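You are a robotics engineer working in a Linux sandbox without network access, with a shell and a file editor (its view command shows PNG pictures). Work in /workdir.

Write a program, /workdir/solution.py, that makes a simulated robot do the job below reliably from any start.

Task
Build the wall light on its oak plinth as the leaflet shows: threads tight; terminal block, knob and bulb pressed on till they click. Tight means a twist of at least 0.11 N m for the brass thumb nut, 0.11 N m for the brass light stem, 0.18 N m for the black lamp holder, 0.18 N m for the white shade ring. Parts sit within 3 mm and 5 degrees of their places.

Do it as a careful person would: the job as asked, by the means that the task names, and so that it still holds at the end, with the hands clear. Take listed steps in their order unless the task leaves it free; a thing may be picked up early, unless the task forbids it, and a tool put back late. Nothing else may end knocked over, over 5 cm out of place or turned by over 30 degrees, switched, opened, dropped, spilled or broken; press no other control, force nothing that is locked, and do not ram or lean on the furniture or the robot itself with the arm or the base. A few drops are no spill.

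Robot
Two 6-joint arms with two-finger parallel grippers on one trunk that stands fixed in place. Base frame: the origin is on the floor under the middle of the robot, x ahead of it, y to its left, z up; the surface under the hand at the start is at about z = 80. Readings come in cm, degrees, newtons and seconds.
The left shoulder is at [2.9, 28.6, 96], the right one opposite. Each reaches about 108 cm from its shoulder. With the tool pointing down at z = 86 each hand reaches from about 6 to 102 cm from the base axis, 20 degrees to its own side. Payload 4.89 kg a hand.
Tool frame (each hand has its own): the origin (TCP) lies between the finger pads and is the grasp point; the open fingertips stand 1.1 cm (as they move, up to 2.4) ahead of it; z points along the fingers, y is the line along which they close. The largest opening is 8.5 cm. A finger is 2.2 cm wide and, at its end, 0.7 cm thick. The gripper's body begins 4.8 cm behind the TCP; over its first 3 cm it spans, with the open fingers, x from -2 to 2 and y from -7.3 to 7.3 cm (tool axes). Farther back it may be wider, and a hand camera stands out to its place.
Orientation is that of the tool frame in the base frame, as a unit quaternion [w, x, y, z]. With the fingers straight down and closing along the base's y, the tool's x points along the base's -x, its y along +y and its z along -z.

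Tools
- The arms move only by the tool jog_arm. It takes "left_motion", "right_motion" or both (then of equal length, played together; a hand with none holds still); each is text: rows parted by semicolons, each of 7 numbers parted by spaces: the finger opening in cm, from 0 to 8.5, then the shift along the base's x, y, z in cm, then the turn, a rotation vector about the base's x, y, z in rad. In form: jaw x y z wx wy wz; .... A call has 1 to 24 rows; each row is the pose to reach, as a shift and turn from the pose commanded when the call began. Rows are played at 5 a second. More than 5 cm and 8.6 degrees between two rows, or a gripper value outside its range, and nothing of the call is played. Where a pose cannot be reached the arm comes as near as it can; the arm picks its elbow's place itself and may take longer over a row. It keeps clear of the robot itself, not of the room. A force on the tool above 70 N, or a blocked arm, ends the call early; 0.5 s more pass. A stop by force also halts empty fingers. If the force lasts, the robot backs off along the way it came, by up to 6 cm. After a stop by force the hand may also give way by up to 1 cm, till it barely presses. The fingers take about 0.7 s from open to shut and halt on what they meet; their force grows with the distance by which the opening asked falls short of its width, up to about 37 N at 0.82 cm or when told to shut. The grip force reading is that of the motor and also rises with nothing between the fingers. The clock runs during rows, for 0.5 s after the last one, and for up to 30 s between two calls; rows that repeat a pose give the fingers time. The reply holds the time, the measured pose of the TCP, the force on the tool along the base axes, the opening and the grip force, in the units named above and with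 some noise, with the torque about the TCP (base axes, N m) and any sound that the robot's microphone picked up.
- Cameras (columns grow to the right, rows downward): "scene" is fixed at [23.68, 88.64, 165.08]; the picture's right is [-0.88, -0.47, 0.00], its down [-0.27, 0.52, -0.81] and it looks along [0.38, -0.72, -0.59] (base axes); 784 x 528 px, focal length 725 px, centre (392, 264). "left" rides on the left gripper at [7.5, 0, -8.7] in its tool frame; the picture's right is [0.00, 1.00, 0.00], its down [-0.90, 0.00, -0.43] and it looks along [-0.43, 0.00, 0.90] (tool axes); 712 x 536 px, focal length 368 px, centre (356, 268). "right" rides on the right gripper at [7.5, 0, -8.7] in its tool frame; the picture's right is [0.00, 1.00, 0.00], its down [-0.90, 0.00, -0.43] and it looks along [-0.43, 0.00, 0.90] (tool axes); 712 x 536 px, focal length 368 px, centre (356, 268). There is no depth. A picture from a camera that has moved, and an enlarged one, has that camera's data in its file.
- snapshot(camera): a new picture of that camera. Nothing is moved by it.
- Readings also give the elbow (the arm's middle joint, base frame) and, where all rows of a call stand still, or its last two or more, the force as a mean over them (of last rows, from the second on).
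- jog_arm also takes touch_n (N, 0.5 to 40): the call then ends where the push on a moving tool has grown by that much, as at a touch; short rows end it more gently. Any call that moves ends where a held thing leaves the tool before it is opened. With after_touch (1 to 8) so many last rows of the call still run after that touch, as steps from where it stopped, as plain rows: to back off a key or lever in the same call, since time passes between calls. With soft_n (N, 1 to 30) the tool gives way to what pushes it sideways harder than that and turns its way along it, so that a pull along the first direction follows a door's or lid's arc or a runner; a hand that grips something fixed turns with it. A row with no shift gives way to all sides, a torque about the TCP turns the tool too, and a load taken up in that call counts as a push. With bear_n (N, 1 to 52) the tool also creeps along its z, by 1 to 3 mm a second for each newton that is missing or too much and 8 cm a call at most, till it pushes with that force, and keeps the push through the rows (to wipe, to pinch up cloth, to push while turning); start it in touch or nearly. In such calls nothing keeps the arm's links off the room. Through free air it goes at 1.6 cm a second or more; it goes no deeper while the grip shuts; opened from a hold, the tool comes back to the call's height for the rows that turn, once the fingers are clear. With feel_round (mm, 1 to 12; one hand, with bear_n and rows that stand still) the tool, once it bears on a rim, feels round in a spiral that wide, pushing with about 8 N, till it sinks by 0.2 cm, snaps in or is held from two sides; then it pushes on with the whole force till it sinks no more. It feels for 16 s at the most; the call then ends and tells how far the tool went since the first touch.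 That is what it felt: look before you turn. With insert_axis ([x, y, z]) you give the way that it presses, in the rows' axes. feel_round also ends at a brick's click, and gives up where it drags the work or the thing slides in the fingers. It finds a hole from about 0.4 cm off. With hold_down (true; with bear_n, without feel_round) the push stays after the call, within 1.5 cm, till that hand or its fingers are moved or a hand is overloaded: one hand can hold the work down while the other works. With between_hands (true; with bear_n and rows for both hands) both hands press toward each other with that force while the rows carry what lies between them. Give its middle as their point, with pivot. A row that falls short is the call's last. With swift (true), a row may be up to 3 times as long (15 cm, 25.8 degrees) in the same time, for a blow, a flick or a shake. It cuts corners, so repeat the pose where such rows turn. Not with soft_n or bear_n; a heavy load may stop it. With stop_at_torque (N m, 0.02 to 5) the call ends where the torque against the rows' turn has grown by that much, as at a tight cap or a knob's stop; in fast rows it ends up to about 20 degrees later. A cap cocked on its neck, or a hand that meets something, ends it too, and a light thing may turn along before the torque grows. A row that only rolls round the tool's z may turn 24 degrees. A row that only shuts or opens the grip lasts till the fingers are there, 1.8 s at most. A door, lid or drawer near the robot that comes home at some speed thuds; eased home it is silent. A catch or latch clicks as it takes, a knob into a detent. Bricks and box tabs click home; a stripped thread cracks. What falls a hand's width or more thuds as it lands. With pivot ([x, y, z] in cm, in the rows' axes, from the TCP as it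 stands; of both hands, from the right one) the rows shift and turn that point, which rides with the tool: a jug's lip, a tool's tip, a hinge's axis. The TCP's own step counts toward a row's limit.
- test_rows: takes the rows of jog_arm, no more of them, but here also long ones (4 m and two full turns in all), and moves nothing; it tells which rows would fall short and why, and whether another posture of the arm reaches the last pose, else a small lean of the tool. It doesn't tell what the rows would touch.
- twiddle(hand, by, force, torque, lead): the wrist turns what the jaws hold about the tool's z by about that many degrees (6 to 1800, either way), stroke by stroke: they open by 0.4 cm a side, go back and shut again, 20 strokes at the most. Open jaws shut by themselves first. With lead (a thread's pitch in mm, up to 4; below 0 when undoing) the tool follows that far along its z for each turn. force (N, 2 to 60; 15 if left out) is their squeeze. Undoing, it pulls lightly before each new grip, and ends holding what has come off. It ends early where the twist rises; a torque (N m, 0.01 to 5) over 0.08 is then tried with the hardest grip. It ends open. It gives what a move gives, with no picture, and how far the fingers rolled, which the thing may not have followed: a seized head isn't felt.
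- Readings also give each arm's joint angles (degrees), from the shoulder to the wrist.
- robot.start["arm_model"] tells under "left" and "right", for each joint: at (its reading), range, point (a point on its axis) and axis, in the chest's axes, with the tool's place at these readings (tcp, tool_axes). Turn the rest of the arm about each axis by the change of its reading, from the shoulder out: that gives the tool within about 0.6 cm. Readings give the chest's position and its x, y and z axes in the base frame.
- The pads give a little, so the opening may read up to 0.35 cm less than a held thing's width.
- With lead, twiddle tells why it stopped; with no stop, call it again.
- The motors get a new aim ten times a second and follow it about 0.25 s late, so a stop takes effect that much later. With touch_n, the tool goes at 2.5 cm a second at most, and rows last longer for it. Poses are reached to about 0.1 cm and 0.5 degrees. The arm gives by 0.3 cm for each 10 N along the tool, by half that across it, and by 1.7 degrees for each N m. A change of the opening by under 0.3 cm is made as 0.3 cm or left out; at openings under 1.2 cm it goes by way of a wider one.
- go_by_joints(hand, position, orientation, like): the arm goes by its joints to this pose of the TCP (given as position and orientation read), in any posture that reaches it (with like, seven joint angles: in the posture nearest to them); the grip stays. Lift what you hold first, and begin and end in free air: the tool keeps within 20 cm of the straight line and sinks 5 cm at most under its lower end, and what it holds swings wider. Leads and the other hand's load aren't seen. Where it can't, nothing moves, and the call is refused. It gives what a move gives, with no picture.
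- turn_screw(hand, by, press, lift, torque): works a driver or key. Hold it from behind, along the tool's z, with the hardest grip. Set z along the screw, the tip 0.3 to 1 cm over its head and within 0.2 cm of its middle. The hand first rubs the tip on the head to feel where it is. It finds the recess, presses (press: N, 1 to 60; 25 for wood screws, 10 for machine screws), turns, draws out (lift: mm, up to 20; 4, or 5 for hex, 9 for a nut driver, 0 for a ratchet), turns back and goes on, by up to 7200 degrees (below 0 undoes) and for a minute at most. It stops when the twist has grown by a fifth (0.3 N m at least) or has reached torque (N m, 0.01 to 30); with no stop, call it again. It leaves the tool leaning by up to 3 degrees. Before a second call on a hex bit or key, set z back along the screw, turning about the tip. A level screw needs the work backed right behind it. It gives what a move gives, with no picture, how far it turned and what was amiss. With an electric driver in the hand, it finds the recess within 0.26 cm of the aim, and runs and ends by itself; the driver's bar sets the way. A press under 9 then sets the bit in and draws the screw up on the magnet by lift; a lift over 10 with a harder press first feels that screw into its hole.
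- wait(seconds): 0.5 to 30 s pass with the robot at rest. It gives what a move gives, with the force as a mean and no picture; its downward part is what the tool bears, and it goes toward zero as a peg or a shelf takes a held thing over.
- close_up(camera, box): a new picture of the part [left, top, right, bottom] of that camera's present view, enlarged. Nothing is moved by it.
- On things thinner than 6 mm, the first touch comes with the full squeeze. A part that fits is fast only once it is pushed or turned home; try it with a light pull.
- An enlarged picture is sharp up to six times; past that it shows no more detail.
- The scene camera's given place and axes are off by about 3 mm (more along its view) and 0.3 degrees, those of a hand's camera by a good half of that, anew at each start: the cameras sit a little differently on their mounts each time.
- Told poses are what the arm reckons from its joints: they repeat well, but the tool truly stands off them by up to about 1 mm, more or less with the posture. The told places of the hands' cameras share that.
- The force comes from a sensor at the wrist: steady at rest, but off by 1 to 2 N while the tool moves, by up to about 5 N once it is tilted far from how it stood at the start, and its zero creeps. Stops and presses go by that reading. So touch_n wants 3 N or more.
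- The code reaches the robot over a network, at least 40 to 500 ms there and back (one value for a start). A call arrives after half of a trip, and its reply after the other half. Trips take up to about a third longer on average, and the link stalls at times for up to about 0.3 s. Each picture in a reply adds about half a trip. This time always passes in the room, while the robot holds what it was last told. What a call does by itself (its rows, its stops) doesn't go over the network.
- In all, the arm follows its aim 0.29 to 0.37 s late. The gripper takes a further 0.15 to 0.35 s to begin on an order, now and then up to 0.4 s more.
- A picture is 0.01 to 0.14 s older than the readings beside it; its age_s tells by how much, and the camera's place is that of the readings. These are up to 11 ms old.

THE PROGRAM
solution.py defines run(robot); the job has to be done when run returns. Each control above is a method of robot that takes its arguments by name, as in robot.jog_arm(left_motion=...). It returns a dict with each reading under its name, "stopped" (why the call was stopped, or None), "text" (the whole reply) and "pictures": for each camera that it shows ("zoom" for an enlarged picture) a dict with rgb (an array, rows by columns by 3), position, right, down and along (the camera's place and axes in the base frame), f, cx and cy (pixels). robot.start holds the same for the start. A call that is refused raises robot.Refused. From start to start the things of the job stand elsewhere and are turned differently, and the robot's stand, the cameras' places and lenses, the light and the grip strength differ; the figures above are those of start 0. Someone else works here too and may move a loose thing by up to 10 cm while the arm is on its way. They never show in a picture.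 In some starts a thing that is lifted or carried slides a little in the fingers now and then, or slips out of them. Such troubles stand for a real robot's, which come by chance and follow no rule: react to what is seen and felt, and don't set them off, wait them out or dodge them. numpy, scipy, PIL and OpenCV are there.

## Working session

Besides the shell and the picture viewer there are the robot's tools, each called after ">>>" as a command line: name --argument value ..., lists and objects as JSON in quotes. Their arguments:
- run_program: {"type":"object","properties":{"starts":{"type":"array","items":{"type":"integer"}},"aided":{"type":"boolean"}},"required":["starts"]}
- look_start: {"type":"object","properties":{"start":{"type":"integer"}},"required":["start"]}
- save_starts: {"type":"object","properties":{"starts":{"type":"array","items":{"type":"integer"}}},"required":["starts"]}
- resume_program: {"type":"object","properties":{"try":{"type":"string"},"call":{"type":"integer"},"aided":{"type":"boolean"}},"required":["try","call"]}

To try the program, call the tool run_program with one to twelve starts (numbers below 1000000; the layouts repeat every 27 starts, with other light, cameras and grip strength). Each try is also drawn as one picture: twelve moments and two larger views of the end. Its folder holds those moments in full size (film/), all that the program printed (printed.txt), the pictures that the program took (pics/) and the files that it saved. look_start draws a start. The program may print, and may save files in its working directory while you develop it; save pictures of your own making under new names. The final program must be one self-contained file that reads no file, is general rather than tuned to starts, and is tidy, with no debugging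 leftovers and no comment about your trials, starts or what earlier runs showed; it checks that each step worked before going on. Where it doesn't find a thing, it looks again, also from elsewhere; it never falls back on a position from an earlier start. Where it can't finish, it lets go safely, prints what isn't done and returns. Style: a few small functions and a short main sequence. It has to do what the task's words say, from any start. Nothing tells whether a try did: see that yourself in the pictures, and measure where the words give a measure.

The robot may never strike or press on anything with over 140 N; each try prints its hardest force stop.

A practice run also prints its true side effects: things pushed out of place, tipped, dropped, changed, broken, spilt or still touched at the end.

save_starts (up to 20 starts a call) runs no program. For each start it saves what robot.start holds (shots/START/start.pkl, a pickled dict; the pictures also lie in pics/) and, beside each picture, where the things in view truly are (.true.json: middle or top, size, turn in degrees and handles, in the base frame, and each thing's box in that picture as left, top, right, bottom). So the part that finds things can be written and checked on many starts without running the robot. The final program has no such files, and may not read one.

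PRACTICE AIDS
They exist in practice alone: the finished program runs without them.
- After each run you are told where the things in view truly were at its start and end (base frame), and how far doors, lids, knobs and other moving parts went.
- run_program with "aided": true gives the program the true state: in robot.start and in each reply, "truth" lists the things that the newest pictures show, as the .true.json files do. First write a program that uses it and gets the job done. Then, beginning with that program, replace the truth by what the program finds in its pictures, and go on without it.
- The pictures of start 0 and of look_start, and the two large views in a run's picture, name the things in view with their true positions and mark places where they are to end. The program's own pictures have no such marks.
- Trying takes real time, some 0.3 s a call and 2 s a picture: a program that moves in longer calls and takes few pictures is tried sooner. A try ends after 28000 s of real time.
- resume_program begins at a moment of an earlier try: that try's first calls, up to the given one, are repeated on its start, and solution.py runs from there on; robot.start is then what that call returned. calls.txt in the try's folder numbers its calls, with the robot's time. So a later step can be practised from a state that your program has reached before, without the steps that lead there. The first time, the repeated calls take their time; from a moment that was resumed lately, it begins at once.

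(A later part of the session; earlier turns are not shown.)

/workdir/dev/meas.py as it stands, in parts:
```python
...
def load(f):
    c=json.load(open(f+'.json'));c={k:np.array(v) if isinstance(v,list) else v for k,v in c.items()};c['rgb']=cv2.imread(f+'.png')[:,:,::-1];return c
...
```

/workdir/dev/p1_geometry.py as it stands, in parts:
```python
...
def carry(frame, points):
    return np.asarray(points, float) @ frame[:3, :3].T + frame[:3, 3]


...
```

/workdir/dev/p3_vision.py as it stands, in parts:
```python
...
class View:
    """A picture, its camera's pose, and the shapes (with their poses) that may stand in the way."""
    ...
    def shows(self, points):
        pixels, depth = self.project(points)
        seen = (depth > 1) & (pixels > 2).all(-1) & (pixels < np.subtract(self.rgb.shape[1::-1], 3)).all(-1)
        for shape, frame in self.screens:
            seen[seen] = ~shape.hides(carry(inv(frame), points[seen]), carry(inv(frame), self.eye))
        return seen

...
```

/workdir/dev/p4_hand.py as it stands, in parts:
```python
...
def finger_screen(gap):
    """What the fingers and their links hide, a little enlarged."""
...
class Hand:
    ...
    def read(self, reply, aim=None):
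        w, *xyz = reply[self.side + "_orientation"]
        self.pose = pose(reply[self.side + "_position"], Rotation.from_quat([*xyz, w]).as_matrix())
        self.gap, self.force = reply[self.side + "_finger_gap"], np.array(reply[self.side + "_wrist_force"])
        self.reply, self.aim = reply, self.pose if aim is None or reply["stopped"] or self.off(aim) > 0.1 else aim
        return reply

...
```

```bash
cd /workdir/dev; cat p1_geometry.py p2_shapes.py p3_vision.py
```

```text
import itertools

import cv2
import numpy as np
from scipy.linalg import block_diag
from scipy.spatial.transform import Rotation

# ---------------------------------------------------------------- poses (4 x 4, cm)

X, Y, Z = np.eye(3)


def unit(v):
    return v / np.maximum(np.linalg.norm(v, axis=-1, keepdims=True), 1e-9)


def pose(place=(0, 0, 0), axes=np.eye(3)):
    out = np.eye(4)
    out[:3, :3], out[:3, 3] = axes, place
    return out


def turn(axis, degrees):
    return pose(axes=Rotation.from_rotvec(np.multiply(axis, np.radians(degrees))).as_matrix())


def inv(frame):
    return np.linalg.inv(frame)


def carry(frame, points):
    return np.asarray(points, float) @ frame[:3, :3].T + frame[:3, 3]


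def shifted(frame, by):
    return pose(by) @ frame


def angle(a, b):
    return np.degrees(np.arccos(np.clip(unit(a) @ unit(b), -1, 1)))


def heading(v):
    return np.degrees(np.arctan2(v[1], v[0]))
from p1_geometry import *
# ---------------------------------------------------------------- shapes

EDGE_STEP = 0.12


def line_points(a, b):
    count = int(np.clip(np.linalg.norm(b - a) / EDGE_STEP, 2, 24))
    along = (np.arange(count)[:, None] + 0.5) / count
    return a + along * (b - a), np.tile(unit(b - a), (count, 1))


def circle_points(centre, radius, normal=Z):
    count = int(np.clip(2 * np.pi * radius / EDGE_STEP, 16, 90))
    t = np.linspace(0, 2 * np.pi, count, endpoint=False)[:, None]
    u = unit(np.cross(normal, X if abs(normal[0]) < 0.9 else Y))
    v = np.cross(normal, u)
    return centre + radius * (np.cos(t) * u + np.sin(t) * v), np.cos(t) * v - np.sin(t) * u


class Turned:
    """A solid of revolution; its (radius, height) outline runs from the foot's middle to the top's."""

    def __init__(self, outline, at=(0, 0, 0)):
        self.outline, self.at = np.array(outline, float), np.array(at, float)
        radius, height = self.outline.max(0)
        self.low, self.high = self.at - [radius, radius, 0], self.at + [radius, radius, height]
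        self.section = np.zeros((int(radius * 50) + 3, int(height * 50) + 3), np.uint8)
        cv2.fillPoly(self.section, [np.round(self.outline[:, ::-1] * 50 + [1, 0]).astype(np.int32)], 1)
        self.section = cv2.erode(self.section, np.ones((3, 3), np.uint8))
        self.rims = [circle_points(self.at + z * Z, r) for r, z in self.outline if r > 0]

    def holds(self, points):
        p = points - self.at
        r = np.minimum(np.hypot(p[..., 0], p[..., 1]) * 50 + 0.5, self.section.shape[0] - 1)
        z = np.clip(p[..., 2] * 50 + 1.5, 0, self.section.shape[1] - 1)
        return self.section[r.astype(int), z.astype(int)] > 0

    def edges(self, eye):
        found, eye = list(self.rims), eye - self.at
        for (r0, z0), (r1, z1) in zip(self.outline, self.outline[1:]):
            if z1 - z0 > 0.15:
                cos = (r0 + (r1 - r0) / (z1 - z0) * (eye[2] - z0)) / max(np.hypot(*eye[:2]), 1e-6)
                for side in (-1, 1) if abs(cos) < 1 else ():
                    t = np.arctan2(eye[1], eye[0]) + side * np.arccos(cos)
                    out = np.array([np.cos(t), np.sin(t), 0])
                    found.append(line_points(self.at + r0 * out + z0 * Z, self.at + r1 * out + z1 * Z))
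        return found


class Ball:
    def __init__(self, radius, at):
        self.radius, self.at = radius, np.array(at, float)
        self.low, self.high = self.at - radius, self.at + radius

    def holds(self, points):
        return np.linalg.norm(points - self.at, axis=-1) < self.radius - 0.02

    def edges(self, eye):
        sine = self.radius / np.linalg.norm(eye - self.at)
        normal = unit(eye - self.at)
        return [circle_points(self.at + self.radius * sine * normal, self.radius * np.sqrt(1 - sine ** 2), normal)]


class Box:
    def __init__(self, size, at):
        self.low, self.high = np.subtract(at, np.multiply(size, [0.5, 0.5, 0])), np.add(at, np.multiply(size, [0.5, 0.5, 1]))
        corners = np.array(list(itertools.product(*zip(self.low, self.high))))
        self.lines = [line_points(a, b) for a, b in itertools.combinations(corners, 2) if np.count_nonzero(a - b) == 1]

    def holds(self, points):
        return ((points > self.low + 0.02) & (points < self.high - 0.02)).all(-1)

    def edges(self, eye):
        return self.lines


class Marks:
    """Straight edges that hide nothing."""

    def __init__(self, ends):
        ends = np.array(ends, float)
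        self.low, self.high, self.lines = ends.min((0, 1)), ends.max((0, 1)), [line_points(a, b) for a, b in ends]

    def holds(self, points):
        return np.zeros(points.shape[:-1], bool)

    def edges(self, eye):
        return self.lines


class Shape:
    """A rigid group of solids; z = 0 is its foot."""

    def __init__(self, *solids):
        self.solids = solids
        self.low, self.high = np.min([s.low for s in solids], 0), np.max([s.high for s in solids], 0)
        self.middle = (self.low + self.high) / 2

    def hides(self, points, eye):
        """Which of the points this shape screens from the eye."""
        hidden, rays = np.zeros(len(points), bool), unit(eye - points) + 1e-9
        for solid in self.solids:
            a, b = (solid.low - points) / rays, (solid.high - points) / rays
            near, far = np.maximum(np.minimum(a, b).max(1), 0.03), np.maximum(a, b).min(1)
            test = np.flatnonzero((far > near) & ~hidden)
            steps = near[test, None] + (far - near)[test, None] * np.linspace(0.01, 0.99, 48)
            hidden[test] = solid.holds(points[test, None] + steps[..., None] * rays[test, None]).any(1)
        return hidden

    def edges(self, eye):
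        """Points on the edges and outlines that the eye sees, with their directions."""
        points, along = map(np.vstack, zip(*[e for solid in self.solids for e in solid.edges(eye)]))
        seen = ~self.hides(points, eye)
        return points[seen], along[seen]


STUD_SPAN = 3.6
SHAPES = dict(
    block=Shape(Box((2.96, 1.8, 1.22), (0, 0, 0)), *[Box((0.64, 1.4, 0.18), (x, 0, 1.25)) for x in (-0.9, 0, 0.9)]),
    rose=Shape(Turned([(0, 0), (5.5, 0), (5.5, 2.28), (5.2, 2.6), (1.2, 2.6), (1.2, 3.95), (0.48, 3.95), (0.48, 4.75), (0.4, 5), (0, 5)]),
               *[Turned([(0, 0), (0.32, 0), (0, 0.01)], (x, 0, 2.6)) for x in (-STUD_SPAN, STUD_SPAN)]),
    nut=Shape(Turned([(0, 1.2), (0.27, 1.2), (0.27, 0), (0.8, 0), (0.8, 1.4), (0.5, 1.7), (0, 1.7)])),
    knob=Shape(Turned([(0, 1.2), (0.32, 1.2), (0.32, 0), (1.4, 0), (1.4, 1.5), (1.2, 1.7), (0, 1.7)])),
    stem=Shape(Turned([(0, 1.1), (0.53, 1.1), (0.53, 0.1), (0.63, 0), (0.9, 0), (0.9, 5.45), (0.42, 5.45), (0.42, 6.7), (0, 6.7)])),
    cup=Shape(Turned([(0.55, 0), (2.2, 0.2), (2.2, 1.3), (2.09, 1.3), (2.09, 0.3), (0.55, 0.18)])),
    holder=Shape(Turned([(0, 1.1), (0.53, 1.1), (0.53, 0), (1.4, 0), (1.4, 2.2), (2, 2.2), (2, 2.5), (1.4, 2.5), (1.4, 4.2),
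                         (1.25, 4.5), (0.91, 4.5), (0.8, 4.37), (0.8, 3.3), (0, 3.3)])),
    shade=Shape(Turned([(1.47, 0), (7.02, 1.38), (7.2, 3), (7.06, 3), (6.9, 1.47), (1.47, 0.08)])),
    ring=Shape(Turned([(1.45, 0), (2.1, 0), (2.1, 1.1), (2, 1.2), (1.45, 1.2)])),
    bulb=Shape(Turned([(0, 0), (0.7, 0), (0.7, 1.2), (1.1, 1.2), (1.1, 2.2), (0, 2.2)]), Ball(2.25, (0, 0, 4.15))),
)
BRACKET = Shape(Box((8.8, 2.6, 0.15), (0, 0, 0)),
                *[Turned([(0, 0), (0.25, 0), (0.25, 3.68), (0.15, 3.78), (0, 3.78)], (s * STUD_SPAN, 0, 0)) for s in (-1, 1)],
                *[Box((0.16, 1.8, 0.6), (s * 1.66, 0, 0.15)) for s in (-1, 1)],
                *[Box((1.0, 0.16, 0.45), (0, s * 1.06, 0.15)) for s in (-1, 1)])
SHAFT = Shape(Turned([(0, 0), (0.88, 0), (0.88, 0.3), (0.3, 0.3), (0.3, 1.4), (0.2, 1.5), (0, 1.5)]))


def corners(shape, margin=0.0):
    return np.array(list(itertools.product(*zip(shape.low - margin, shape.high + margin))))
from p2_shapes import *
# ---------------------------------------------------------------- fitting shapes to pictures


class View:
    """A picture, its camera's pose, and the shapes (with their poses) that may stand in the way."""

    def __init__(self, rgb, camera, f, centre, screens=()):
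        self.rgb, self.camera, self.f, self.centre, self.screens = rgb, camera, f, np.subtract(centre, 0.5), screens
        self.eye, self.blurred = camera[:3, 3], {}

    def project(self, points):
        local = carry(inv(self.camera), points)
        depth = np.maximum(local[..., 2], 1e-3)
        return self.centre + self.f * local[..., :2] / depth[..., None], depth

    def rays(self, pixels):
        flat = (np.asarray(pixels, float) - self.centre) / self.f
        return unit(np.concatenate([flat, np.ones_like(flat[..., :1])], -1) @ self.camera[:3, :3].T)

    def shows(self, points):
        pixels, depth = self.project(points)
        seen = (depth > 1) & (pixels > 2).all(-1) & (pixels < np.subtract(self.rgb.shape[1::-1], 3)).all(-1)
        for shape, frame in self.screens:
            seen[seen] = ~shape.hides(carry(inv(frame), points[seen]), carry(inv(frame), self.eye))
        return seen

    def sample(self, pixels, blur):
        """Brightness and two colour differences, on a log scale, at the pixels."""
        level = max(0, int(round(2 * np.log2(max(blur, 0.1) / 0.8))))
        if level not in self.blurred:
            r, g, b = np.log(cv2.GaussianBlur(self.rgb.astype(np.float32), (0, 0), 0.8 * 2 ** (level / 2)) + 20).transpose(2, 0, 1)
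            self.blurred[level] = np.dstack([(r + g + b) / 3, r - g, (r + g) / 2 - b])
        return cv2.remap(self.blurred[level], pixels.astype(np.float32), None, cv2.INTER_LINEAR, borderMode=cv2.BORDER_REPLICATE)


def edge_offsets(view, shape, frame, reach):
    """For each seen edge point: how its offset grows with the pose, and the picture's edges nearby with their strengths."""
    points, along = shape.edges(carry(inv(frame), view.eye))
    points, along = carry(frame, points), along @ frame[:3, :3].T
    seen = view.shows(points)
    if seen.sum() < 8:
        return np.zeros((0, 6)), np.zeros((0, 4)), np.zeros((0, 4))
    points, along = points[seen], along[seen]
    pixels, depth = view.project(points)
    across = unit(np.cross(along, points - view.eye))
    way = unit((view.project(points + 0.01 * along)[0] - pixels)[:, ::-1] * [1, -1])
    scale = ((view.project(points + 0.01 * across)[0] - pixels) * way).sum(1) / 0.01
    step = max(reach / 12, 0.7 * np.median(depth) / view.f)
    offsets = np.arange(-14, 15) * step
    strip = view.sample(pixels[:, None] + (way * scale[:, None])[:, None] * offsets[:, None], 0.7 * step * np.median(abs(scale)))
    slope = np.linalg.norm(strip[:, 2:] - strip[:, :-2], axis=2)
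    left, mid, right = slope[:, :-2], slope[:, 1:-1], slope[:, 2:]
    peaks = np.where((mid >= left) & (mid > right), mid, 0)
    places = offsets[2:-2] + step * np.clip(0.5 * (left - right) / np.minimum(left - 2 * mid + right, -1e-6), -0.5, 0.5)
    best = np.argsort(-peaks, axis=1)[:, :4]
    peaks, places = np.take_along_axis(peaks, best, 1), np.take_along_axis(places, best, 1)
    growth = np.hstack([across, np.cross(points - carry(frame, shape.middle), across)])
    return growth, places, peaks ** 2 / (peaks ** 2 + 0.06 ** 2) * (0.6 + 0.4 * peaks / (peaks[:, :1] + 1e-6))


def fit(views, shape, guess, play, reach=0.5, finest=0.08, wobble=0.02):
    """The shape's pose near the guess and the share of its edges that the views confirm.

    The rows of play are the independent ways (shift in cm, turn in rad) by which the guess may be off;
    wobble is how far each camera may stand from its told place.
    """
    count, rng = len(play), np.random.default_rng(0)
    frame, drift = guess, np.zeros(count + 3 * len(views))
    reaches = np.geomspace(reach, finest, 1 + int(np.ceil(np.log(reach / finest) / np.log(2.2))))
    for stage, reach in enumerate(reaches):
        found = [edge_offsets(v, shape, shifted(frame, wobble * d), reach) for v, d in zip(views, drift[count:].reshape(-1, 3))]
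        growth, places, strength = map(np.vstack, zip(*found))
        if len(growth) < 20:
            return guess, 0.0
        growth = np.hstack([growth @ play.T, wobble * block_diag(*[f[0][:, :3] for f in found])])
        steps = rng.normal(size=(24 if stage == 0 else 8, len(drift))) * np.minimum(1, 0.4 * reach / (abs(growth).max(0) + 1e-9))
        steps[0], steps[:, count:] = 0, 0
        for width in np.geomspace(reach / 3.5, reach / 6, 6):
            miss = places - (steps @ growth.T)[..., None]
            match = strength * np.exp(-0.5 * (miss / width) ** 2)
            weight = match.max(2)
            pull = (match * miss).sum(2) / (match.sum(2) + 1e-9)
            stiffness = width ** 2 * len(growth) / 60
            normal = (growth.T * weight[:, None]) @ growth + stiffness * np.eye(len(drift))
            steps += np.linalg.solve(normal, ((weight * pull) @ growth - stiffness * (drift + steps))[..., None])[..., 0]
        best = np.argmax(weight.mean(1) - ((drift + steps) ** 2).sum(1) / 120)
        drift += steps[best]
        move, middle = steps[best, :count] @ play, carry(frame, shape.middle)
        frame = pose(middle + move[:3], Rotation.from_rotvec(move[3:]).as_matrix()) @ shifted(frame, -middle)
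    return frame, weight[best].mean()


def freedom(shift, degrees, axes=np.eye(3)):
    """The play for fit: shifts along, and turns about, the three axes."""
    rows = np.kron(np.eye(2), axes.T) * np.r_[np.broadcast_to(shift, 3), np.radians(np.broadcast_to(degrees, 3))][:, None]
    return rows[rows.any(1)]
```

```bash
cd /workdir/dev; cat p4_hand.py ex.py rec.py dbg.py; cat ../solution.py
```

```text
from p3_vision import *
# ---------------------------------------------------------------- the hands

OPEN = 8.5
DOWN = np.diag([-1.0, 1.0, -1.0, 1.0])
MOUNT = pose((7.5, 0, -8.7), np.column_stack([Y, unit(np.array([-0.903, 0, -0.43])), unit(np.array([-0.43, 0, 0.903]))]))


def fingertip(gap):
    """How far the fingertips stand ahead of the TCP."""
    return np.interp(gap, [0, 2.5, 4, 5.5, 7, 8.5], [2.42, 2.4, 2.26, 2.0, 1.63, 1.1])


def pad_marks(gap):
    """The edges of the finger pads that a hand's own camera sees."""
    tip, ends = fingertip(gap), []
    for side in (-1, 1):
        face, inner, outer, rear, front = *(side * (gap / 2 + d) for d in (0, 0.115, 0.64)), tip - 3.75, tip - 0.37
        ends += [[(1.1, y, rear), (1.1, y, front)] for y in (inner, outer)]
        ends += [[(1.1, inner, z), (1.1, outer, z)] for z in (rear, front)]
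        ends += [[(-1.1, face, rear + 0.6), (-1.1, face, front)], [(-0.7, face, tip), (0.7, face, tip)]]
    return Shape(Marks(ends))


def finger_screen(gap):
    """What the fingers and their links hide, a little enlarged."""
    tip = fingertip(gap)
    return Shape(Box((4.6, 8, 4), (0, 0, -8.7)), *[box for side in (-1, 1) for box in (
        Box((2.3, 0.9, 3.9), (0, side * (gap / 2 + 0.4), tip - 3.85)),
        Box((1.8, 1.5, 3.2), (0, side * (gap / 2 + 0.8), tip - 4.0)),
        Box((4.0, 4.5, 6.0), (0, side * (gap / 2 + 2.2), tip - 9.7)))])


class Hand:
    def __init__(self, robot, side):
        self.robot, self.side, self.sign = robot, side, 1 if side == "left" else -1
        self.jaw, self.mount = OPEN, MOUNT
        self.read(robot.start)

    def read(self, reply, aim=None):
        w, *xyz = reply[self.side + "_orientation"]
        self.pose = pose(reply[self.side + "_position"], Rotation.from_quat([*xyz, w]).as_matrix())
        self.gap, self.force = reply[self.side + "_finger_gap"], np.array(reply[self.side + "_wrist_force"])
        self.reply, self.aim = reply, self.pose if aim is None or reply["stopped"] or self.off(aim) > 0.1 else aim
        return reply

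    def off(self, goal):
        """How far the hand is from a pose, with 5 degrees counted as a centimetre."""
        miss = inv(self.pose) @ goal
        return max(np.linalg.norm(miss[:3, 3]), np.degrees(Rotation.from_matrix(miss[:3, :3]).magnitude()) / 5)

    def posture(self, goal):
        """The reach to spare (cm) and the wrist's roll (degrees) at a tool pose."""
        wrist = carry(goal, -24.2 * Z) - [6, 42 * self.sign, 96]
        way = np.arctan2(wrist[1], wrist[0]) + self.sign * np.arcsin(13.4 / max(np.hypot(*wrist[:2]), 13.4))
        link = unit(np.cross(goal[:3, 2], [-np.sin(way), np.cos(way), 0]))
        end = wrist - 10 * link
        stretch = np.hypot(end[:2] @ [np.cos(way), np.sin(way)], end[2])
        return 81.7 - stretch, np.degrees(np.arctan2(np.cross(link, -goal[:3, 0]) @ goal[:3, 2], link @ -goal[:3, 0]))

    def line(self, start, goal, step=4.5):
        """Poses along the straight way, with the wrist rolling within its range."""
        rolls = [self.posture(p)[1] for p in (start, goal)]
        first, last = (p @ turn(Z, -roll) for p, roll in zip((start, goal), rolls))
        swing = Rotation.from_matrix(last[:3, :3] @ first[:3, :3].T).as_rotvec()
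        shift, roll = goal[:3, 3] - start[:3, 3], rolls[1] - rolls[0]
        spin = max(np.linalg.norm(np.degrees(swing) + roll * p[:3, 2]) for p in (start, goal))
        count = int(np.ceil(max(np.linalg.norm(shift) / step, spin / 8, 1)))
        return [pose(start[:3, 3] + t * shift, Rotation.from_rotvec(t * swing).as_matrix() @ first[:3, :3]) @ turn(Z, rolls[0] + t * roll)
                for t in np.arange(1, count + 1) / count]

    def play(self, poses, jaw=None, **options):
        """Runs through the poses; tells whether it got to the end without a stop."""
        self.jaw = self.jaw if jaw is None else float(np.clip(jaw, 0, OPEN))
        for first in range(0, len(poses), 24):
            batch = poses[first:first + 24]
            rows = [[self.jaw, *(p[:3, 3] - self.aim[:3, 3]), *Rotation.from_matrix(p[:3, :3] @ self.aim[:3, :3].T).as_rotvec()] for p in batch]
            text = "; ".join(" ".join(f"{v:.4f}" for v in row) for row in rows)
            if self.read(self.robot.jog_arm(**{self.side + "_motion": text}, **options), batch[-1])["stopped"]:
                return False
        return True

    def move(self, goal, jaw=None, step=4.5, settle=2, **options):
        return self.play(self.line(self.aim, goal, step) + [goal] * settle, jaw, **options)

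    def grip(self, jaw):
        self.play([self.aim], jaw)

    def view(self, picture, tool=None):
        tool = self.pose if tool is None else tool
        return View(picture["rgb"], tool @ self.mount, picture["f"], (picture["cx"], picture["cy"]), [(finger_screen(self.gap), tool)])

    def snapshot(self):
        return self.view(self.robot.snapshot(camera=self.side)["pictures"][self.side])

    def close_up(self, points):
        """An enlarged picture that shows the points."""
        whole = self.robot.start["pictures"][self.side]
        pixels, size = self.view(whole).project(points)[0], np.array(whole["rgb"].shape[1::-1])
        half = size / 2 * np.clip((np.ptp(pixels, axis=0) / size).max(), 1 / 6, 1)
        middle = np.clip((pixels.min(0) + pixels.max(0)) / 2, half, size - half)
        box = np.round([*(middle - half), *(middle + half)]).astype(int).tolist()
        return self.view(self.robot.close_up(camera=self.side, box=box)["pictures"]["zoom"])

    def calibrate(self):
        """Finds the camera's place on its mount from where it sees the finger pads."""
        marks = pad_marks(self.gap)
        view = self.close_up(carry(self.pose, corners(marks, 0.6)))
        view.screens = ()
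        seen, score = fit([view], marks, self.pose, freedom(0.3, 0), 0.6, 0.06)
        if score > 0.35:
            self.mount = inv(seen) @ self.pose @ self.mount
        return score
"""dev helpers for experiments"""
from p4_hand import *
from dbg import draw,fmt
from rec import Rec
import time,pickle
def say(h,tag=''):
    r=h.reply
    extra=[l for l in r['text'].split('\n') if not l.startswith(('left_','right_','chest','clock','left joints','right joints'))]
    e=inv(h.aim)@h.pose
    print('%-10s t=%.1f p %s gap %.2f gf %.0f F %s M %s | %s'%(tag,r.get('clock',0),h.pose[:3,3].round(2),h.gap,r[h.side+'_grasp_force'],h.force,r[h.side+'_moment'],' / '.join(extra)[:600]),flush=True)
def tool(p,yaw=0,tilt=0): return pose(p)@turn(Z,yaw)@turn(Y,-tilt)@DOWN
N=[0]
def dump(tag,v,items):
    N[0]+=1;cv2.imwrite('d%02d_%s.png'%(N[0],tag),draw(v,items,text=tag))
    pickle.dump((v.rgb,v.camera,v.f,v.centre+.5,[T for _,T in items],v.screens[0][1] if v.screens else None),open('d%02d_%s.pkl'%(N[0],tag),'wb'))
def look2(h,name,sh,guess,yaw=0,up=5,play=None,tilt=0):
    c=carry(guess,sh.middle);vs=[];top=carry(guess,corners(sh))[:,2].max()
    g=tool([c[0],c[1],top+up],yaw,tilt)
    for p in(g@pose([0,5,0]),g):
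        h.move(p,settle=3);vs.append(h.close_up(carry(guess,corners(sh,.6))))
    T,sc=fit(vs,sh,guess,freedom(.4,(0,0,5)) if play is None else play,.5,.1);print(name,'seen',fmt(T),'%.2f'%sc);dump(name,vs[-1],[(sh,T)])
    pickle.dump([(v.rgb,v.camera,v.f,v.centre+.5,v.screens[0][1],h.gap) for v in vs]+[T],open('s%02d_%s.pkl'%(N[0],name),'wb'))
    return T
def inhand(h,name,grasp):
    sh=SHAPES[name];guess=h.pose@grasp;v=h.close_up(carry(guess,corners(sh,.4)))
    T,sc=fit([v],sh,guess,freedom((.15,.03,.1),(.3,2,.5),h.pose[:3,:3]),.3,.05);G=inv(h.pose)@T
    print(name,'in hand: expected',grasp[:3,3].round(3),'seen',G[:3,3].round(3),'rot',np.degrees(Rotation.from_matrix(G[:3,:3]@grasp[:3,:3].T).as_rotvec()).round(2),'%.2f'%sc);dump(name+'_held',v,[(sh,T)])
    return G
def pick(h,name,T,yaw,width,tipz,jaw=0,off=(0,0,0),tilt=0):
    g=tool(carry(T,off)+[0,0,tipz+fingertip(width)],yaw,tilt)
    h.move(shifted(g,[0,0,4]),min(8.5,width+1.6));h.move(g,step=2,settle=3);h.grip(jaw);say(h,'grip')
    G=inv(h.pose)@T;G[1,3]=0;h.move(shifted(g,[0,0,5]),settle=3);say(h,'lift');return G
def start(robot,fix=False):
    L,R=Hand(robot,'left'),Hand(robot,'right')
    if fix:
        f=pickle.load(open('/workdir/dev/mount1.pkl','rb'));L.mount,R.mount=f
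        for h in(L,R): h.jaw=min(8.5,h.gap);robot.start.setdefault('pictures',{})[h.side]=dict(rgb=np.zeros((536,712,3),np.uint8),f=368.3,cx=356,cy=268)
    else:
        for h in(L,R): print('cal',h.calibrate(),h.mount[:3,3].round(3))
        pickle.dump((L.mount,R.mount),open('mount1.pkl','wb'))
    return L,R
def rolled(h,to,step=24):
    r=h.posture(h.aim)[1];n=max(1,int(np.ceil(abs(to-r)/step*1.02)))
    return [h.aim@turn(Z,(to-r)*k/n) for k in range(1,n+1)]
def tw(h,**k):
    h.read(h.robot.twiddle(hand=h.side,**k));h.jaw=h.gap;say(h,'twiddle')
def peek(h,name,guess,play=None):
    sh=SHAPES[name];v=h.close_up(carry(guess,corners(sh,.5)))
    T,sc=fit([v],sh,guess,freedom((.05,.05,.3),0) if play is None else play,.4,.1);print(name,'peek',fmt(T),'%.2f'%sc);dump(name+'_peek',v,[(sh,T)]);return T
import os
def slot(tag):
    for k in range(99):
        try: os.mkdir('/tmp/slot_%s_%d'%(tag,k));return k
        except FileExistsError: pass
def up(h,z):
    if h.aim[2,3]<z: h.move(shifted(h.aim,[0,0,z-h.aim[2,3]]),settle=0)
def over(h,goal,z,jaw=None):
    up(h,z);h.move(shifted(goal,[0,0,max(0,z-goal[2,3])]),jaw,settle=0)
def lookat(h,name,sh,guess,yaw=0,z=98,upz=5,play=None):
    over(h,tool(guess[:3,3],yaw),z,8.5);return look2(h,name,sh,guess,yaw,upz,freedom(.4,0) if play is None else play)
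def seat(h,goal,z,hover=2,force=4):
    over(h,goal,z);h.move(shifted(goal,[0,0,hover]),settle=3);print('goal',goal[:3,3].round(2),'posture',np.round(h.posture(goal),1));say(h,'hover')
    h.move(shifted(goal,[0,0,-.2]),step=.2,settle=0,touch_n=3);say(h,'touch')
    h.play([h.aim]*6,bear_n=force);say(h,'bear')
def upright(T,yaw): return pose(T[:3,3])@turn(Z,yaw)
def strokes(h,name,G,width,n,step=24,stop=.08,pitch=.1):
    T=h.pose@G;base=h.aim.copy()
    for k in range(n):
        t=time.time();r0=h.posture(h.aim)[1];m=int(np.ceil((160-r0)/step))+2
        inc=np.ones(m);inc[0]=inc[-1]=.35;inc[1]=inc[-2]=.7;an=np.cumsum(inc)/inc.sum()*(160-r0)
        rows=[shifted(h.aim@turn(Z,a),[0,0,-pitch*a/360]) for a in an]
        ok=h.play(rows,stop_at_torque=stop);say(h,'stroke');print('  roll %.0f real %.1f'%(h.posture(h.pose)[1],time.time()-t))
        if not ok:
            h.play([h.aim]*2);say(h,'still')
            if creep(h,5,6,.1): return False
        h.grip(width+.7);h.play(rolled(h,-160)+rolled(h,-160)[-1:]);T=peek(h,name,upright(T,0))
        g=base@turn(Z,-160-h.posture(base)[1]);g[2,3]=T[2,3]+G[2,3];h.play([g]*2);h.grip(0);say(h,'shut');print('  real %.1f'%(time.time()-t))
    return True
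def creep(h,n,deg,upto=9):
    for k in range(n):
        r=h.posture(h.aim)[1]
        if r+deg>168: 
            j=h.gap;h.grip(j+.7);h.play(rolled(h,-100));h.grip(0)
        h.play([h.aim@turn(Z,deg*(i+1)/2) for i in range(2)]+[h.aim@turn(Z,deg)]);say(h,'creep %.1f'%h.posture(h.pose)[1])
        if abs(h.reply[h.side+'_moment'][2])>upto or 'crack' in h.reply['text']: return True
"""dev: record every reply so that things can be analysed offline"""
import pickle,time,numpy as np
class Rec:
    def __init__(s,robot): s._r=robot;s.start=robot.start;s.Refused=robot.Refused;s.log=[];s.n=0
    def __getattr__(s,name):
        f=getattr(s._r,name)
        def call(**k):
            t=time.time();rep=f(**k);s.n+=1
            s.log.append((name,k,{a:b for a,b in rep.items() if a!='pictures'},time.time()-t))
            return rep
        return call
    def save(s): pickle.dump(({a:b for a,b in s.start.items() if a!='pictures'},s.log),open('log.pkl','wb'))
from p3_vision import *
import json
from mont import mont
def mkview(c):
    A=np.array([c['right'],c['down'],c['along']],float).T
    u,_,vt=np.linalg.svd(A)
    return View(np.ascontiguousarray(c['rgb']),pose(c['position'],u@vt),c['f'],(c['cx'],c['cy']))
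def loadview(f):
    c=json.load(open(f+'.json'));c['rgb']=cv2.imread(f+'.png')[:,:,::-1];return mkview(c)
def draw(v,items,crop=True,gamma=.75,text=None,size=500):
    im=(255*(v.rgb[:,:,::-1]/255.)**gamma).astype(np.uint8).copy()
    px=[]
    for k,(sh,T) in enumerate(items):
        p,_=sh.edges(carry(inv(T),v.eye));p=carry(T,p);p=p[v.shows(p)]
        px.append(v.project(p)[0])
    o=np.zeros(2);s=1
    if crop and px and len(np.vstack(px)):
        a=np.vstack(px);c=(a.min(0)+a.max(0))/2;h=(a.max(0)-a.min(0)).max()*.62+4
        s=size/(2*h);o=c-h
        im=cv2.warpAffine(im,np.array([[s,0,-o[0]*s],[0,s,-o[1]*s]]),(size,size),flags=cv2.INTER_CUBIC)
    for k,q in enumerate(px):
        for x,y in (q-o)*s: cv2.circle(im,(int(round(x*16)),int(round(y*16))),20,[(255,0,255),(255,255,0),(0,0,255)][k%3],-1,cv2.LINE_AA,4)
    if text: cv2.putText(im,text,(4,18),0,.55,(0,0,0),3);cv2.putText(im,text,(4,18),0,.55,(0,255,255),1)
    return im
def fmt(T): return 'p %s tilt %.1f dir %.0f yaw %.1f'%(T[:3,3].round(3),angle(T[:3,2],Z),heading(T[:3,2]),heading(T[:3,0]))
import sys;sys.path.insert(0,'/workdir/dev')
from ex import *
def run(robot):
    print(time.ctime())
    robot=Rec(robot);L,R=start(robot);out=[]
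    for h in(R,L): h.move(tool([45,42*h.sign,116],0,0),settle=0)
    for h in(L,R):
        for x,y in((52,22),(76,12),(76,42)):
            for d in(-3,3):
                h.move(tool([x,y*h.sign,128],140*h.sign,-25)@pose([-7.5,d,8.7]),0 if h is R and 0 else None,settle=2)
                v=h.snapshot();out.append((v.rgb,v.camera,v.f,v.centre+.5,h.pose,h.gap))
        h.move(tool([45,42*h.sign,116],0,0),settle=0)
    pickle.dump(out,open('survey.pkl','wb'));robot.save();print(time.ctime())
```

View /workdir/start0/pics/000_scene.png

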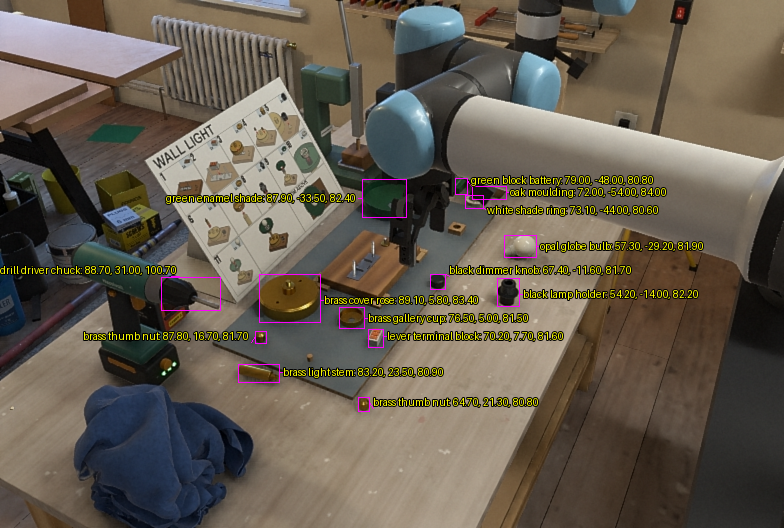

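```bash
cd /workdir/dev; cat mont.py; cat plinths.json; cat > sv.py <<'E'
from p4_hand import *
from dbg import draw,fmt,mkview
import pickle,json,glob
STARTS=[108,109,110,111,113,114,116,117,120,122,123,130]
PL=json.load(open('/workdir/dev/plinths.json'))
def survey(s):
    out=[]
    for rgb,cam,f,c,tool,gap in pickle.load(open('/workdir/runs/013_start%d/survey.pkl'%s,'rb')):
        out.append(View(rgb,cam,f,c,[(finger_screen(gap),tool)]))
    return out
def truth(s):
    d={}
    for f in sorted(glob.glob('/workdir/shots/%d/pics/*.true.json'%(s%27))):
        j=json.load(open(f))
        for t in (j['things'] if isinstance(j,dict) and 'things' in j else j): d[t['name']]=t
    return d
E
python3 -c "
from sv import *
print(open('/workdir/shots/0/pics/000_scene.true.json').read()[:2500])
v=survey(108)
im=np.vstack([np.hstack([v[i].rgb for i in r]) for r in ((4,2,0),(6,8,10))])
cv2.imwrite('/tmp/s.png',im[:,:,::-1])
"
```

```text
import sys,cv2,numpy as np,os
def mont(files,out,cols=3,w=520,gamma=1.0):
    ims=[]
    for f in files:
        im=cv2.imread(f) if isinstance(f,str) else f
        im=cv2.resize(im,(w,int(round(im.shape[0]*w/im.shape[1]))),interpolation=cv2.INTER_AREA)
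        if gamma!=1: im=(255*(im/255.)**gamma).astype(np.uint8)
        if isinstance(f,str): cv2.putText(im,os.path.basename(f)[:-4],(4,14),0,0.45,(0,255,255),1)
        ims.append(im)
    h=max(i.shape[0] for i in ims)
    ims=[np.pad(i,((0,h-i.shape[0]),(0,0),(0,0))) for i in ims]
    while len(ims)%cols: ims.append(np.zeros_like(ims[0]))
    cv2.imwrite(out,np.vstack([np.hstack(ims[i:i+cols]) for i in range(0,len(ims),cols)]))
if __name__=='__main__':
    mont(sys.argv[5:],sys.argv[1],int(sys.argv[2]),int(sys.argv[3]),float(sys.argv[4]))
{"0": [81.0, -10.0], "1": [81.0, -5.0], "2": [81.0, 0.0], "3": [86.0, 5.0], "4": [81.0, -10.0], "5": [81.0, 5.0], "6": [86.0, 5.0], "7": [76.0, -10.0], "8": [86.0, -10.0], "9": [86.0, 10.0], "10": [81.0, 0.0], "11": [81.0, 10.0], "12": [81.0, -10.0], "13": [81.0, 5.0], "14": [86.0, -5.0], "15": [81.0, 10.0], "16": [76.0, 0.0], "17": [86.0, 5.0], "18": [86.0, 0.0], "20": [81.0, -5.0], "21": [76.0, 5.0], "22": [86.0, 5.0], "23": [81.0, 0.0], "24": [81.0, 0.0], "25": [86.0, 5.0], "26": [81.0, 0.0]}{"time_s": 0.0, "things": [{"name": "brass cover rose", "centre": [89.1, 5.8, 83.4], "size": [11.0, 11.0, 5.0], "yaw": -90.0, "tilt": 0, "foot_top_z": [80.9, 85.9], "box": [259, 274, 320, 322]}, {"name": "brass gallery cup", "centre": [76.5, 5.0, 81.5], "size": [4.4, 4.4, 1.3], "yaw": -90.0, "tilt": 0, "foot_top_z": [80.9, 82.2], "box": [339, 307, 364, 328]}, {"name": "green enamel shade", "centre": [87.9, -33.5, 82.4], "size": [14.4, 14.0, 3.0], "yaw": 2.0, "tilt": 0, "foot_top_z": [80.9, 83.9], "box": [362, 179, 406, 217]}, {"name": "lever terminal block", "centre": [70.2, 7.7, 81.6], "size": [3.0, 1.8, 1.4], "yaw": 101.0, "tilt": 0, "foot_top_z": [80.9, 82.3], "box": [368, 329, 383, 347]}, {"name": "brass thumb nut", "centre": [87.8, 16.7,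 81.7], "size": [1.6, 1.6, 1.7], "yaw": 113.0, "tilt": 0, "foot_top_z": [80.9, 82.6], "box": [255, 331, 266, 343]}, {"name": "brass thumb nut", "centre": [64.7, 21.3, 80.8], "size": [1.6, 1.6, 1.7], "yaw": -21.0, "tilt": 0, "foot_top_z": [80.0, 81.7], "box": [358, 397, 369, 411]}, {"name": "black dimmer knob", "centre": [67.4, -11.6, 81.7], "size": [2.8, 2.8, 1.7], "yaw": -90.0, "tilt": 0, "foot_top_z": [80.9, 82.6], "box": [430, 274, 445, 289]}, {"name": "brass light stem", "centre": [83.2, 23.5, 80.9], "size": [1.8, 1.8, 6.7], "yaw": 99.0, "tilt": 90, "foot_top_z": [79.9, 81.9], "box": [238, 364, 279, 382]}, {"name": "black lamp holder", "centre": [54.2, -14.0, 82.2], "size": [4.0, 3.9, 4.5], "yaw": -99.0, "tilt": 0, "foot_top_z": [80.0, 84.5], "box": [497, 278, 519, 306]}, {"name": "white shade ring", "centre": [73.1, -44.0, 80.6], "size": [4.2, 4.2, 1.2], "yaw": 178.0, "tilt": 0, "foot_top_z": [80.0, 81.2], "box": [465, 195, 483, 208]}, {"name": "opal globe bulb", "centre": [57.3, -29.2, 81.9], "size": [4.5, 4.5, 6.4], "yaw": 32.0, "tilt": 67, "foot_top_z": [78.6, 85.2], "box": [504, 235, 536, 257]}, {"name": "oak moulding", "centre": [72.0, -54.0, 84.0], "size": [12.0, 7.0, 8.0], "yaw": -90.0, "tilt": 0, "foot_top_z": [80.0, 88.0], "box": [472, 186, 506, 199]}, {"name": "green block battery", "centre": [79.0, -48.0, 80.8], "size": [4.6, 2.6, 1.7], "yaw": -90.0, "tilt": 0, "foot_top_z": [80.0, 81.7], "box": [455, 178, 467, 194]}, {"name": "drill driver chuck", "centre": [88.7, 31.0, 100.7], "moves": "turns", "axis": [1.0, 0.0, 0.0], "pivot": [93.0, 31.0, 100.7], "now": -0.0, "shut_open": [0.0, 360.0], "box": [161, 277, 220, 310]}, {"name": "grey block battery", "centre": [89.0, -53.0, 83.9], "size": [4.6, 2.6, 1.7]
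```

View /tmp/s.png

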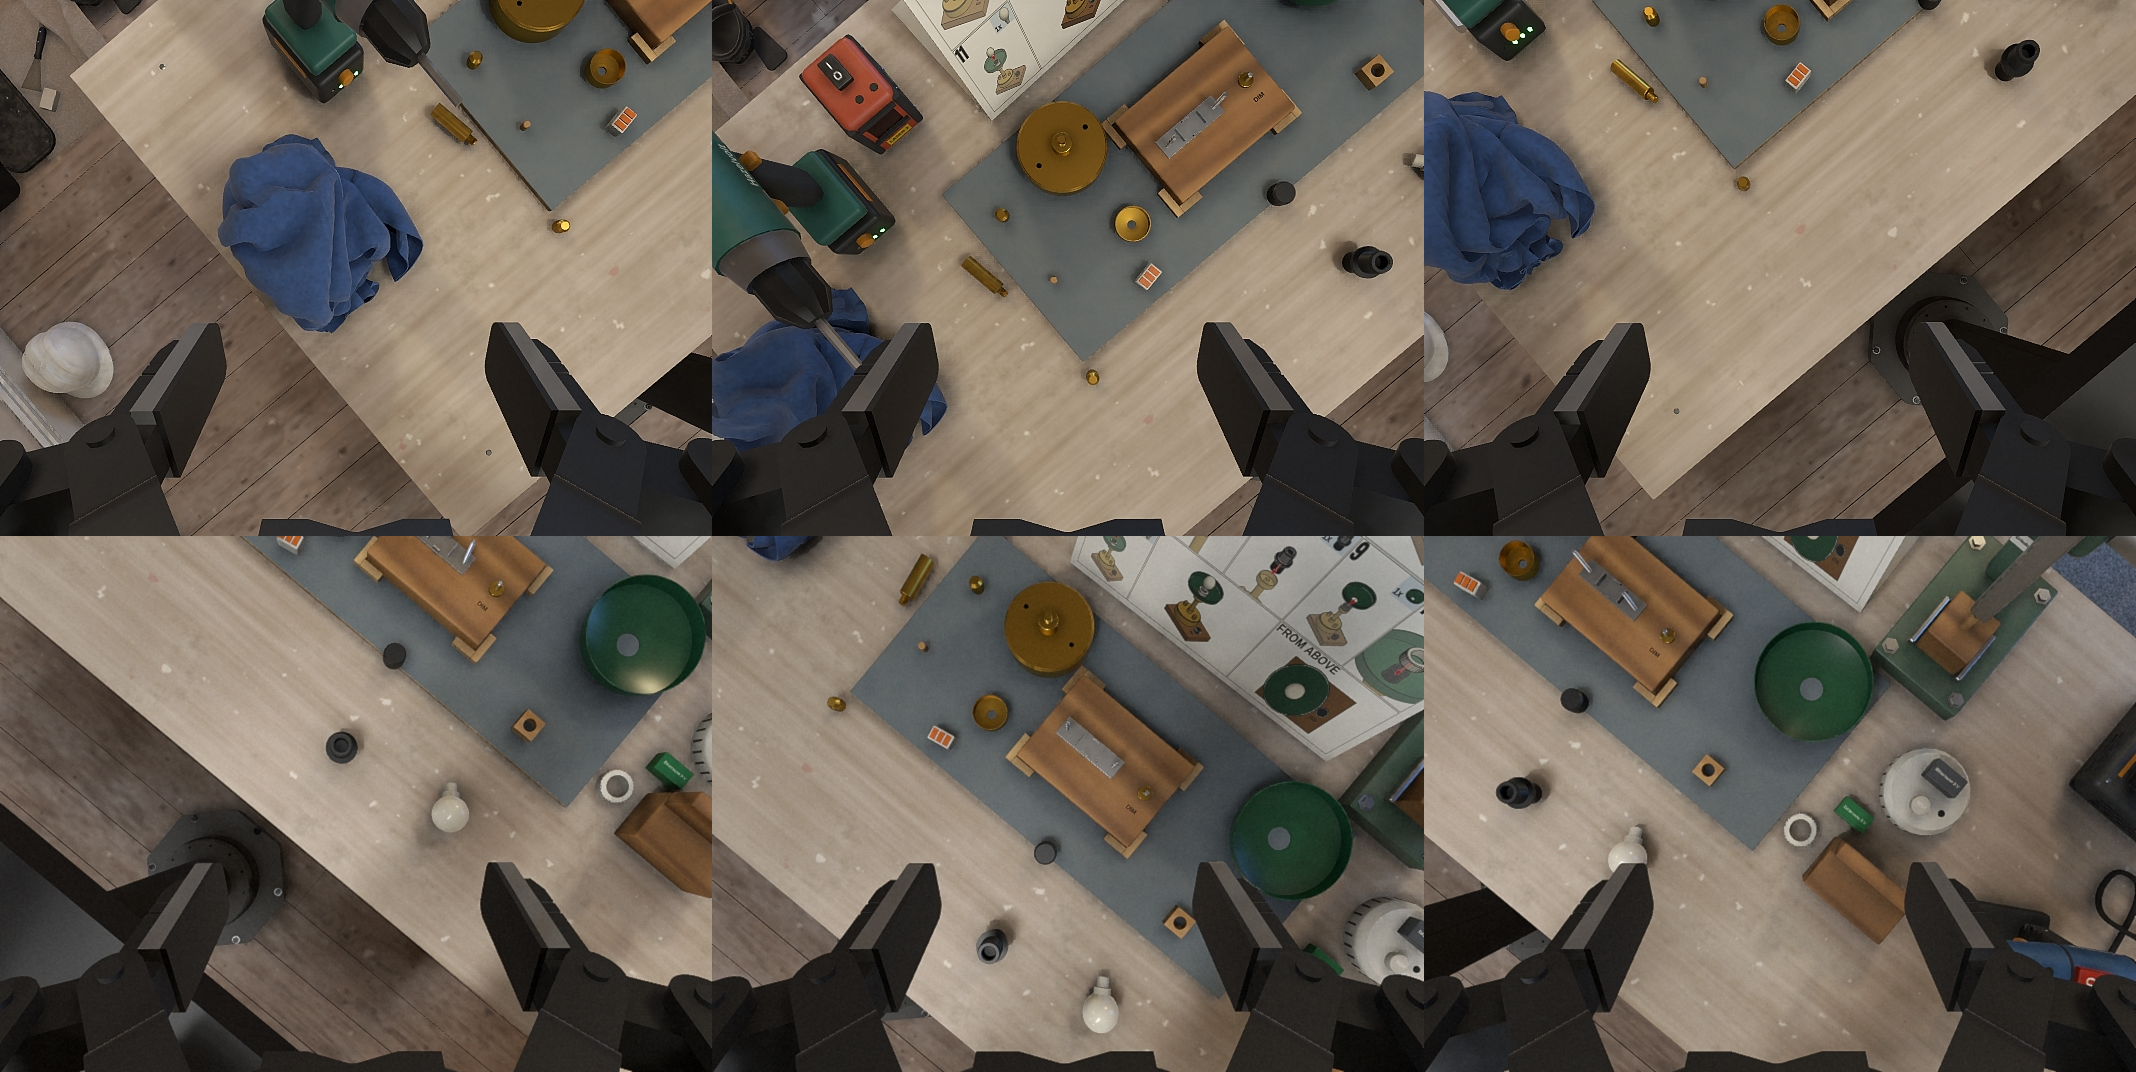

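```bash
cd /workdir/dev; cat > t_cloud.py <<'E'
from sv import *
import time,sys
def cloud(a,b):
    if (b.eye-a.eye)@a.camera[:3,0]<0: a,b=b,a
    base=np.linalg.norm(b.eye-a.eye);pad=176
    R=a.camera[:3,:3].T@b.camera[:3,:3];K=np.array([[a.f,0,a.centre[0]],[0,a.f,a.centre[1]],[0,0,1]])
    ims=[a.rgb,cv2.warpPerspective(b.rgb,K@R@np.linalg.inv(K),a.rgb.shape[1::-1])]
    ims=[np.pad((255*(im/255.)**.6).astype(np.uint8),((0,0),(pad,0),(0,0))) for im in ims]
    m=cv2.StereoSGBM_create(16,160,5,400,2400,1,31,12,150,1,cv2.STEREO_SGBM_MODE_SGBM_3WAY)
    d=m.compute(*ims)[:,pad:]/16
    v,u=np.nonzero(d>16);d=d[v,u];k=u-d>2;u,v,d=u[k],v[k],d[k]
    z=a.f*base/d
    P=carry(a.camera,np.column_stack([(u-a.centre[0])*z/a.f,(v-a.centre[1])*z/a.f,z]))
    P=P[P[:,2]>78][::2]
    return P[a.shows(P)&b.shows(P)]
def hmap(P,res=.25):
    H=np.full((int(80/res),int(150/res)),np.nan)
    i=((110-P[:,0])/res).astype(int);j=((75-P[:,1])/res).astype(int);k=(i>=0)&(i<H.shape[0])&(j>=0)&(j<H.shape[1])
    o=np.argsort(P[k,2]);H[i[k][o],j[k][o]]=P[k,2][o]
    im=cv2.applyColorMap(np.clip(np.sqrt(np.clip(np.nan_to_num(H)-79.7,0,30)/30)*255,0,255).astype(np.uint8),cv2.COLORMAP_TURBO);im[np.isnan(H)]=0
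    return im
if __name__=='__main__':
    ims=[]
    for s in (108,110,117,123):
        V=survey(s);t=time.time();C=[cloud(V[i],V[i+1]) for i in range(0,12,2)];print(time.time()-t,[len(c) for c in C],[np.median(c[(abs(c[:,2]-80)<.5),2]).round(2) for c in C])
        ims.append(cv2.resize(hmap(np.vstack(C)),None,fx=1.6,fy=1.6,interpolation=cv2.INTER_NEAREST))
    cv2.imwrite('/tmp/s.png',np.vstack([np.hstack(ims[:2]),np.hstack(ims[2:])]))
E
OMP_NUM_THREADS=1 python3 t_cloud.py
```

```text
1.8260724544525146 [96983, 113071, 99364, 86378, 114515, 112711] [np.float64(80.33), np.float64(80.2), np.float64(80.22), np.float64(80.02), np.float64(80.08), np.float64(80.12)]
1.754915475845337 [98742, 112898, 106710, 70239, 103603, 97668] [np.float64(80.31), np.float64(79.96), np.float64(80.14), np.float64(80.06), np.float64(80.18), np.float64(80.12)]
1.6451077461242676 [86273, 114018, 114245, 82731, 100176, 117544] [np.float64(80.32), np.float64(80.14), np.float64(79.77), np.float64(80.03), np.float64(79.86), np.float64(79.95)]
1.7036330699920654 [88184, 109782, 104566, 92865, 122002, 121687] [np.float64(79.98), np.float64(79.94), np.float64(79.96), np.float64(79.7), np.float64(79.96), np.float64(79.76)]
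```

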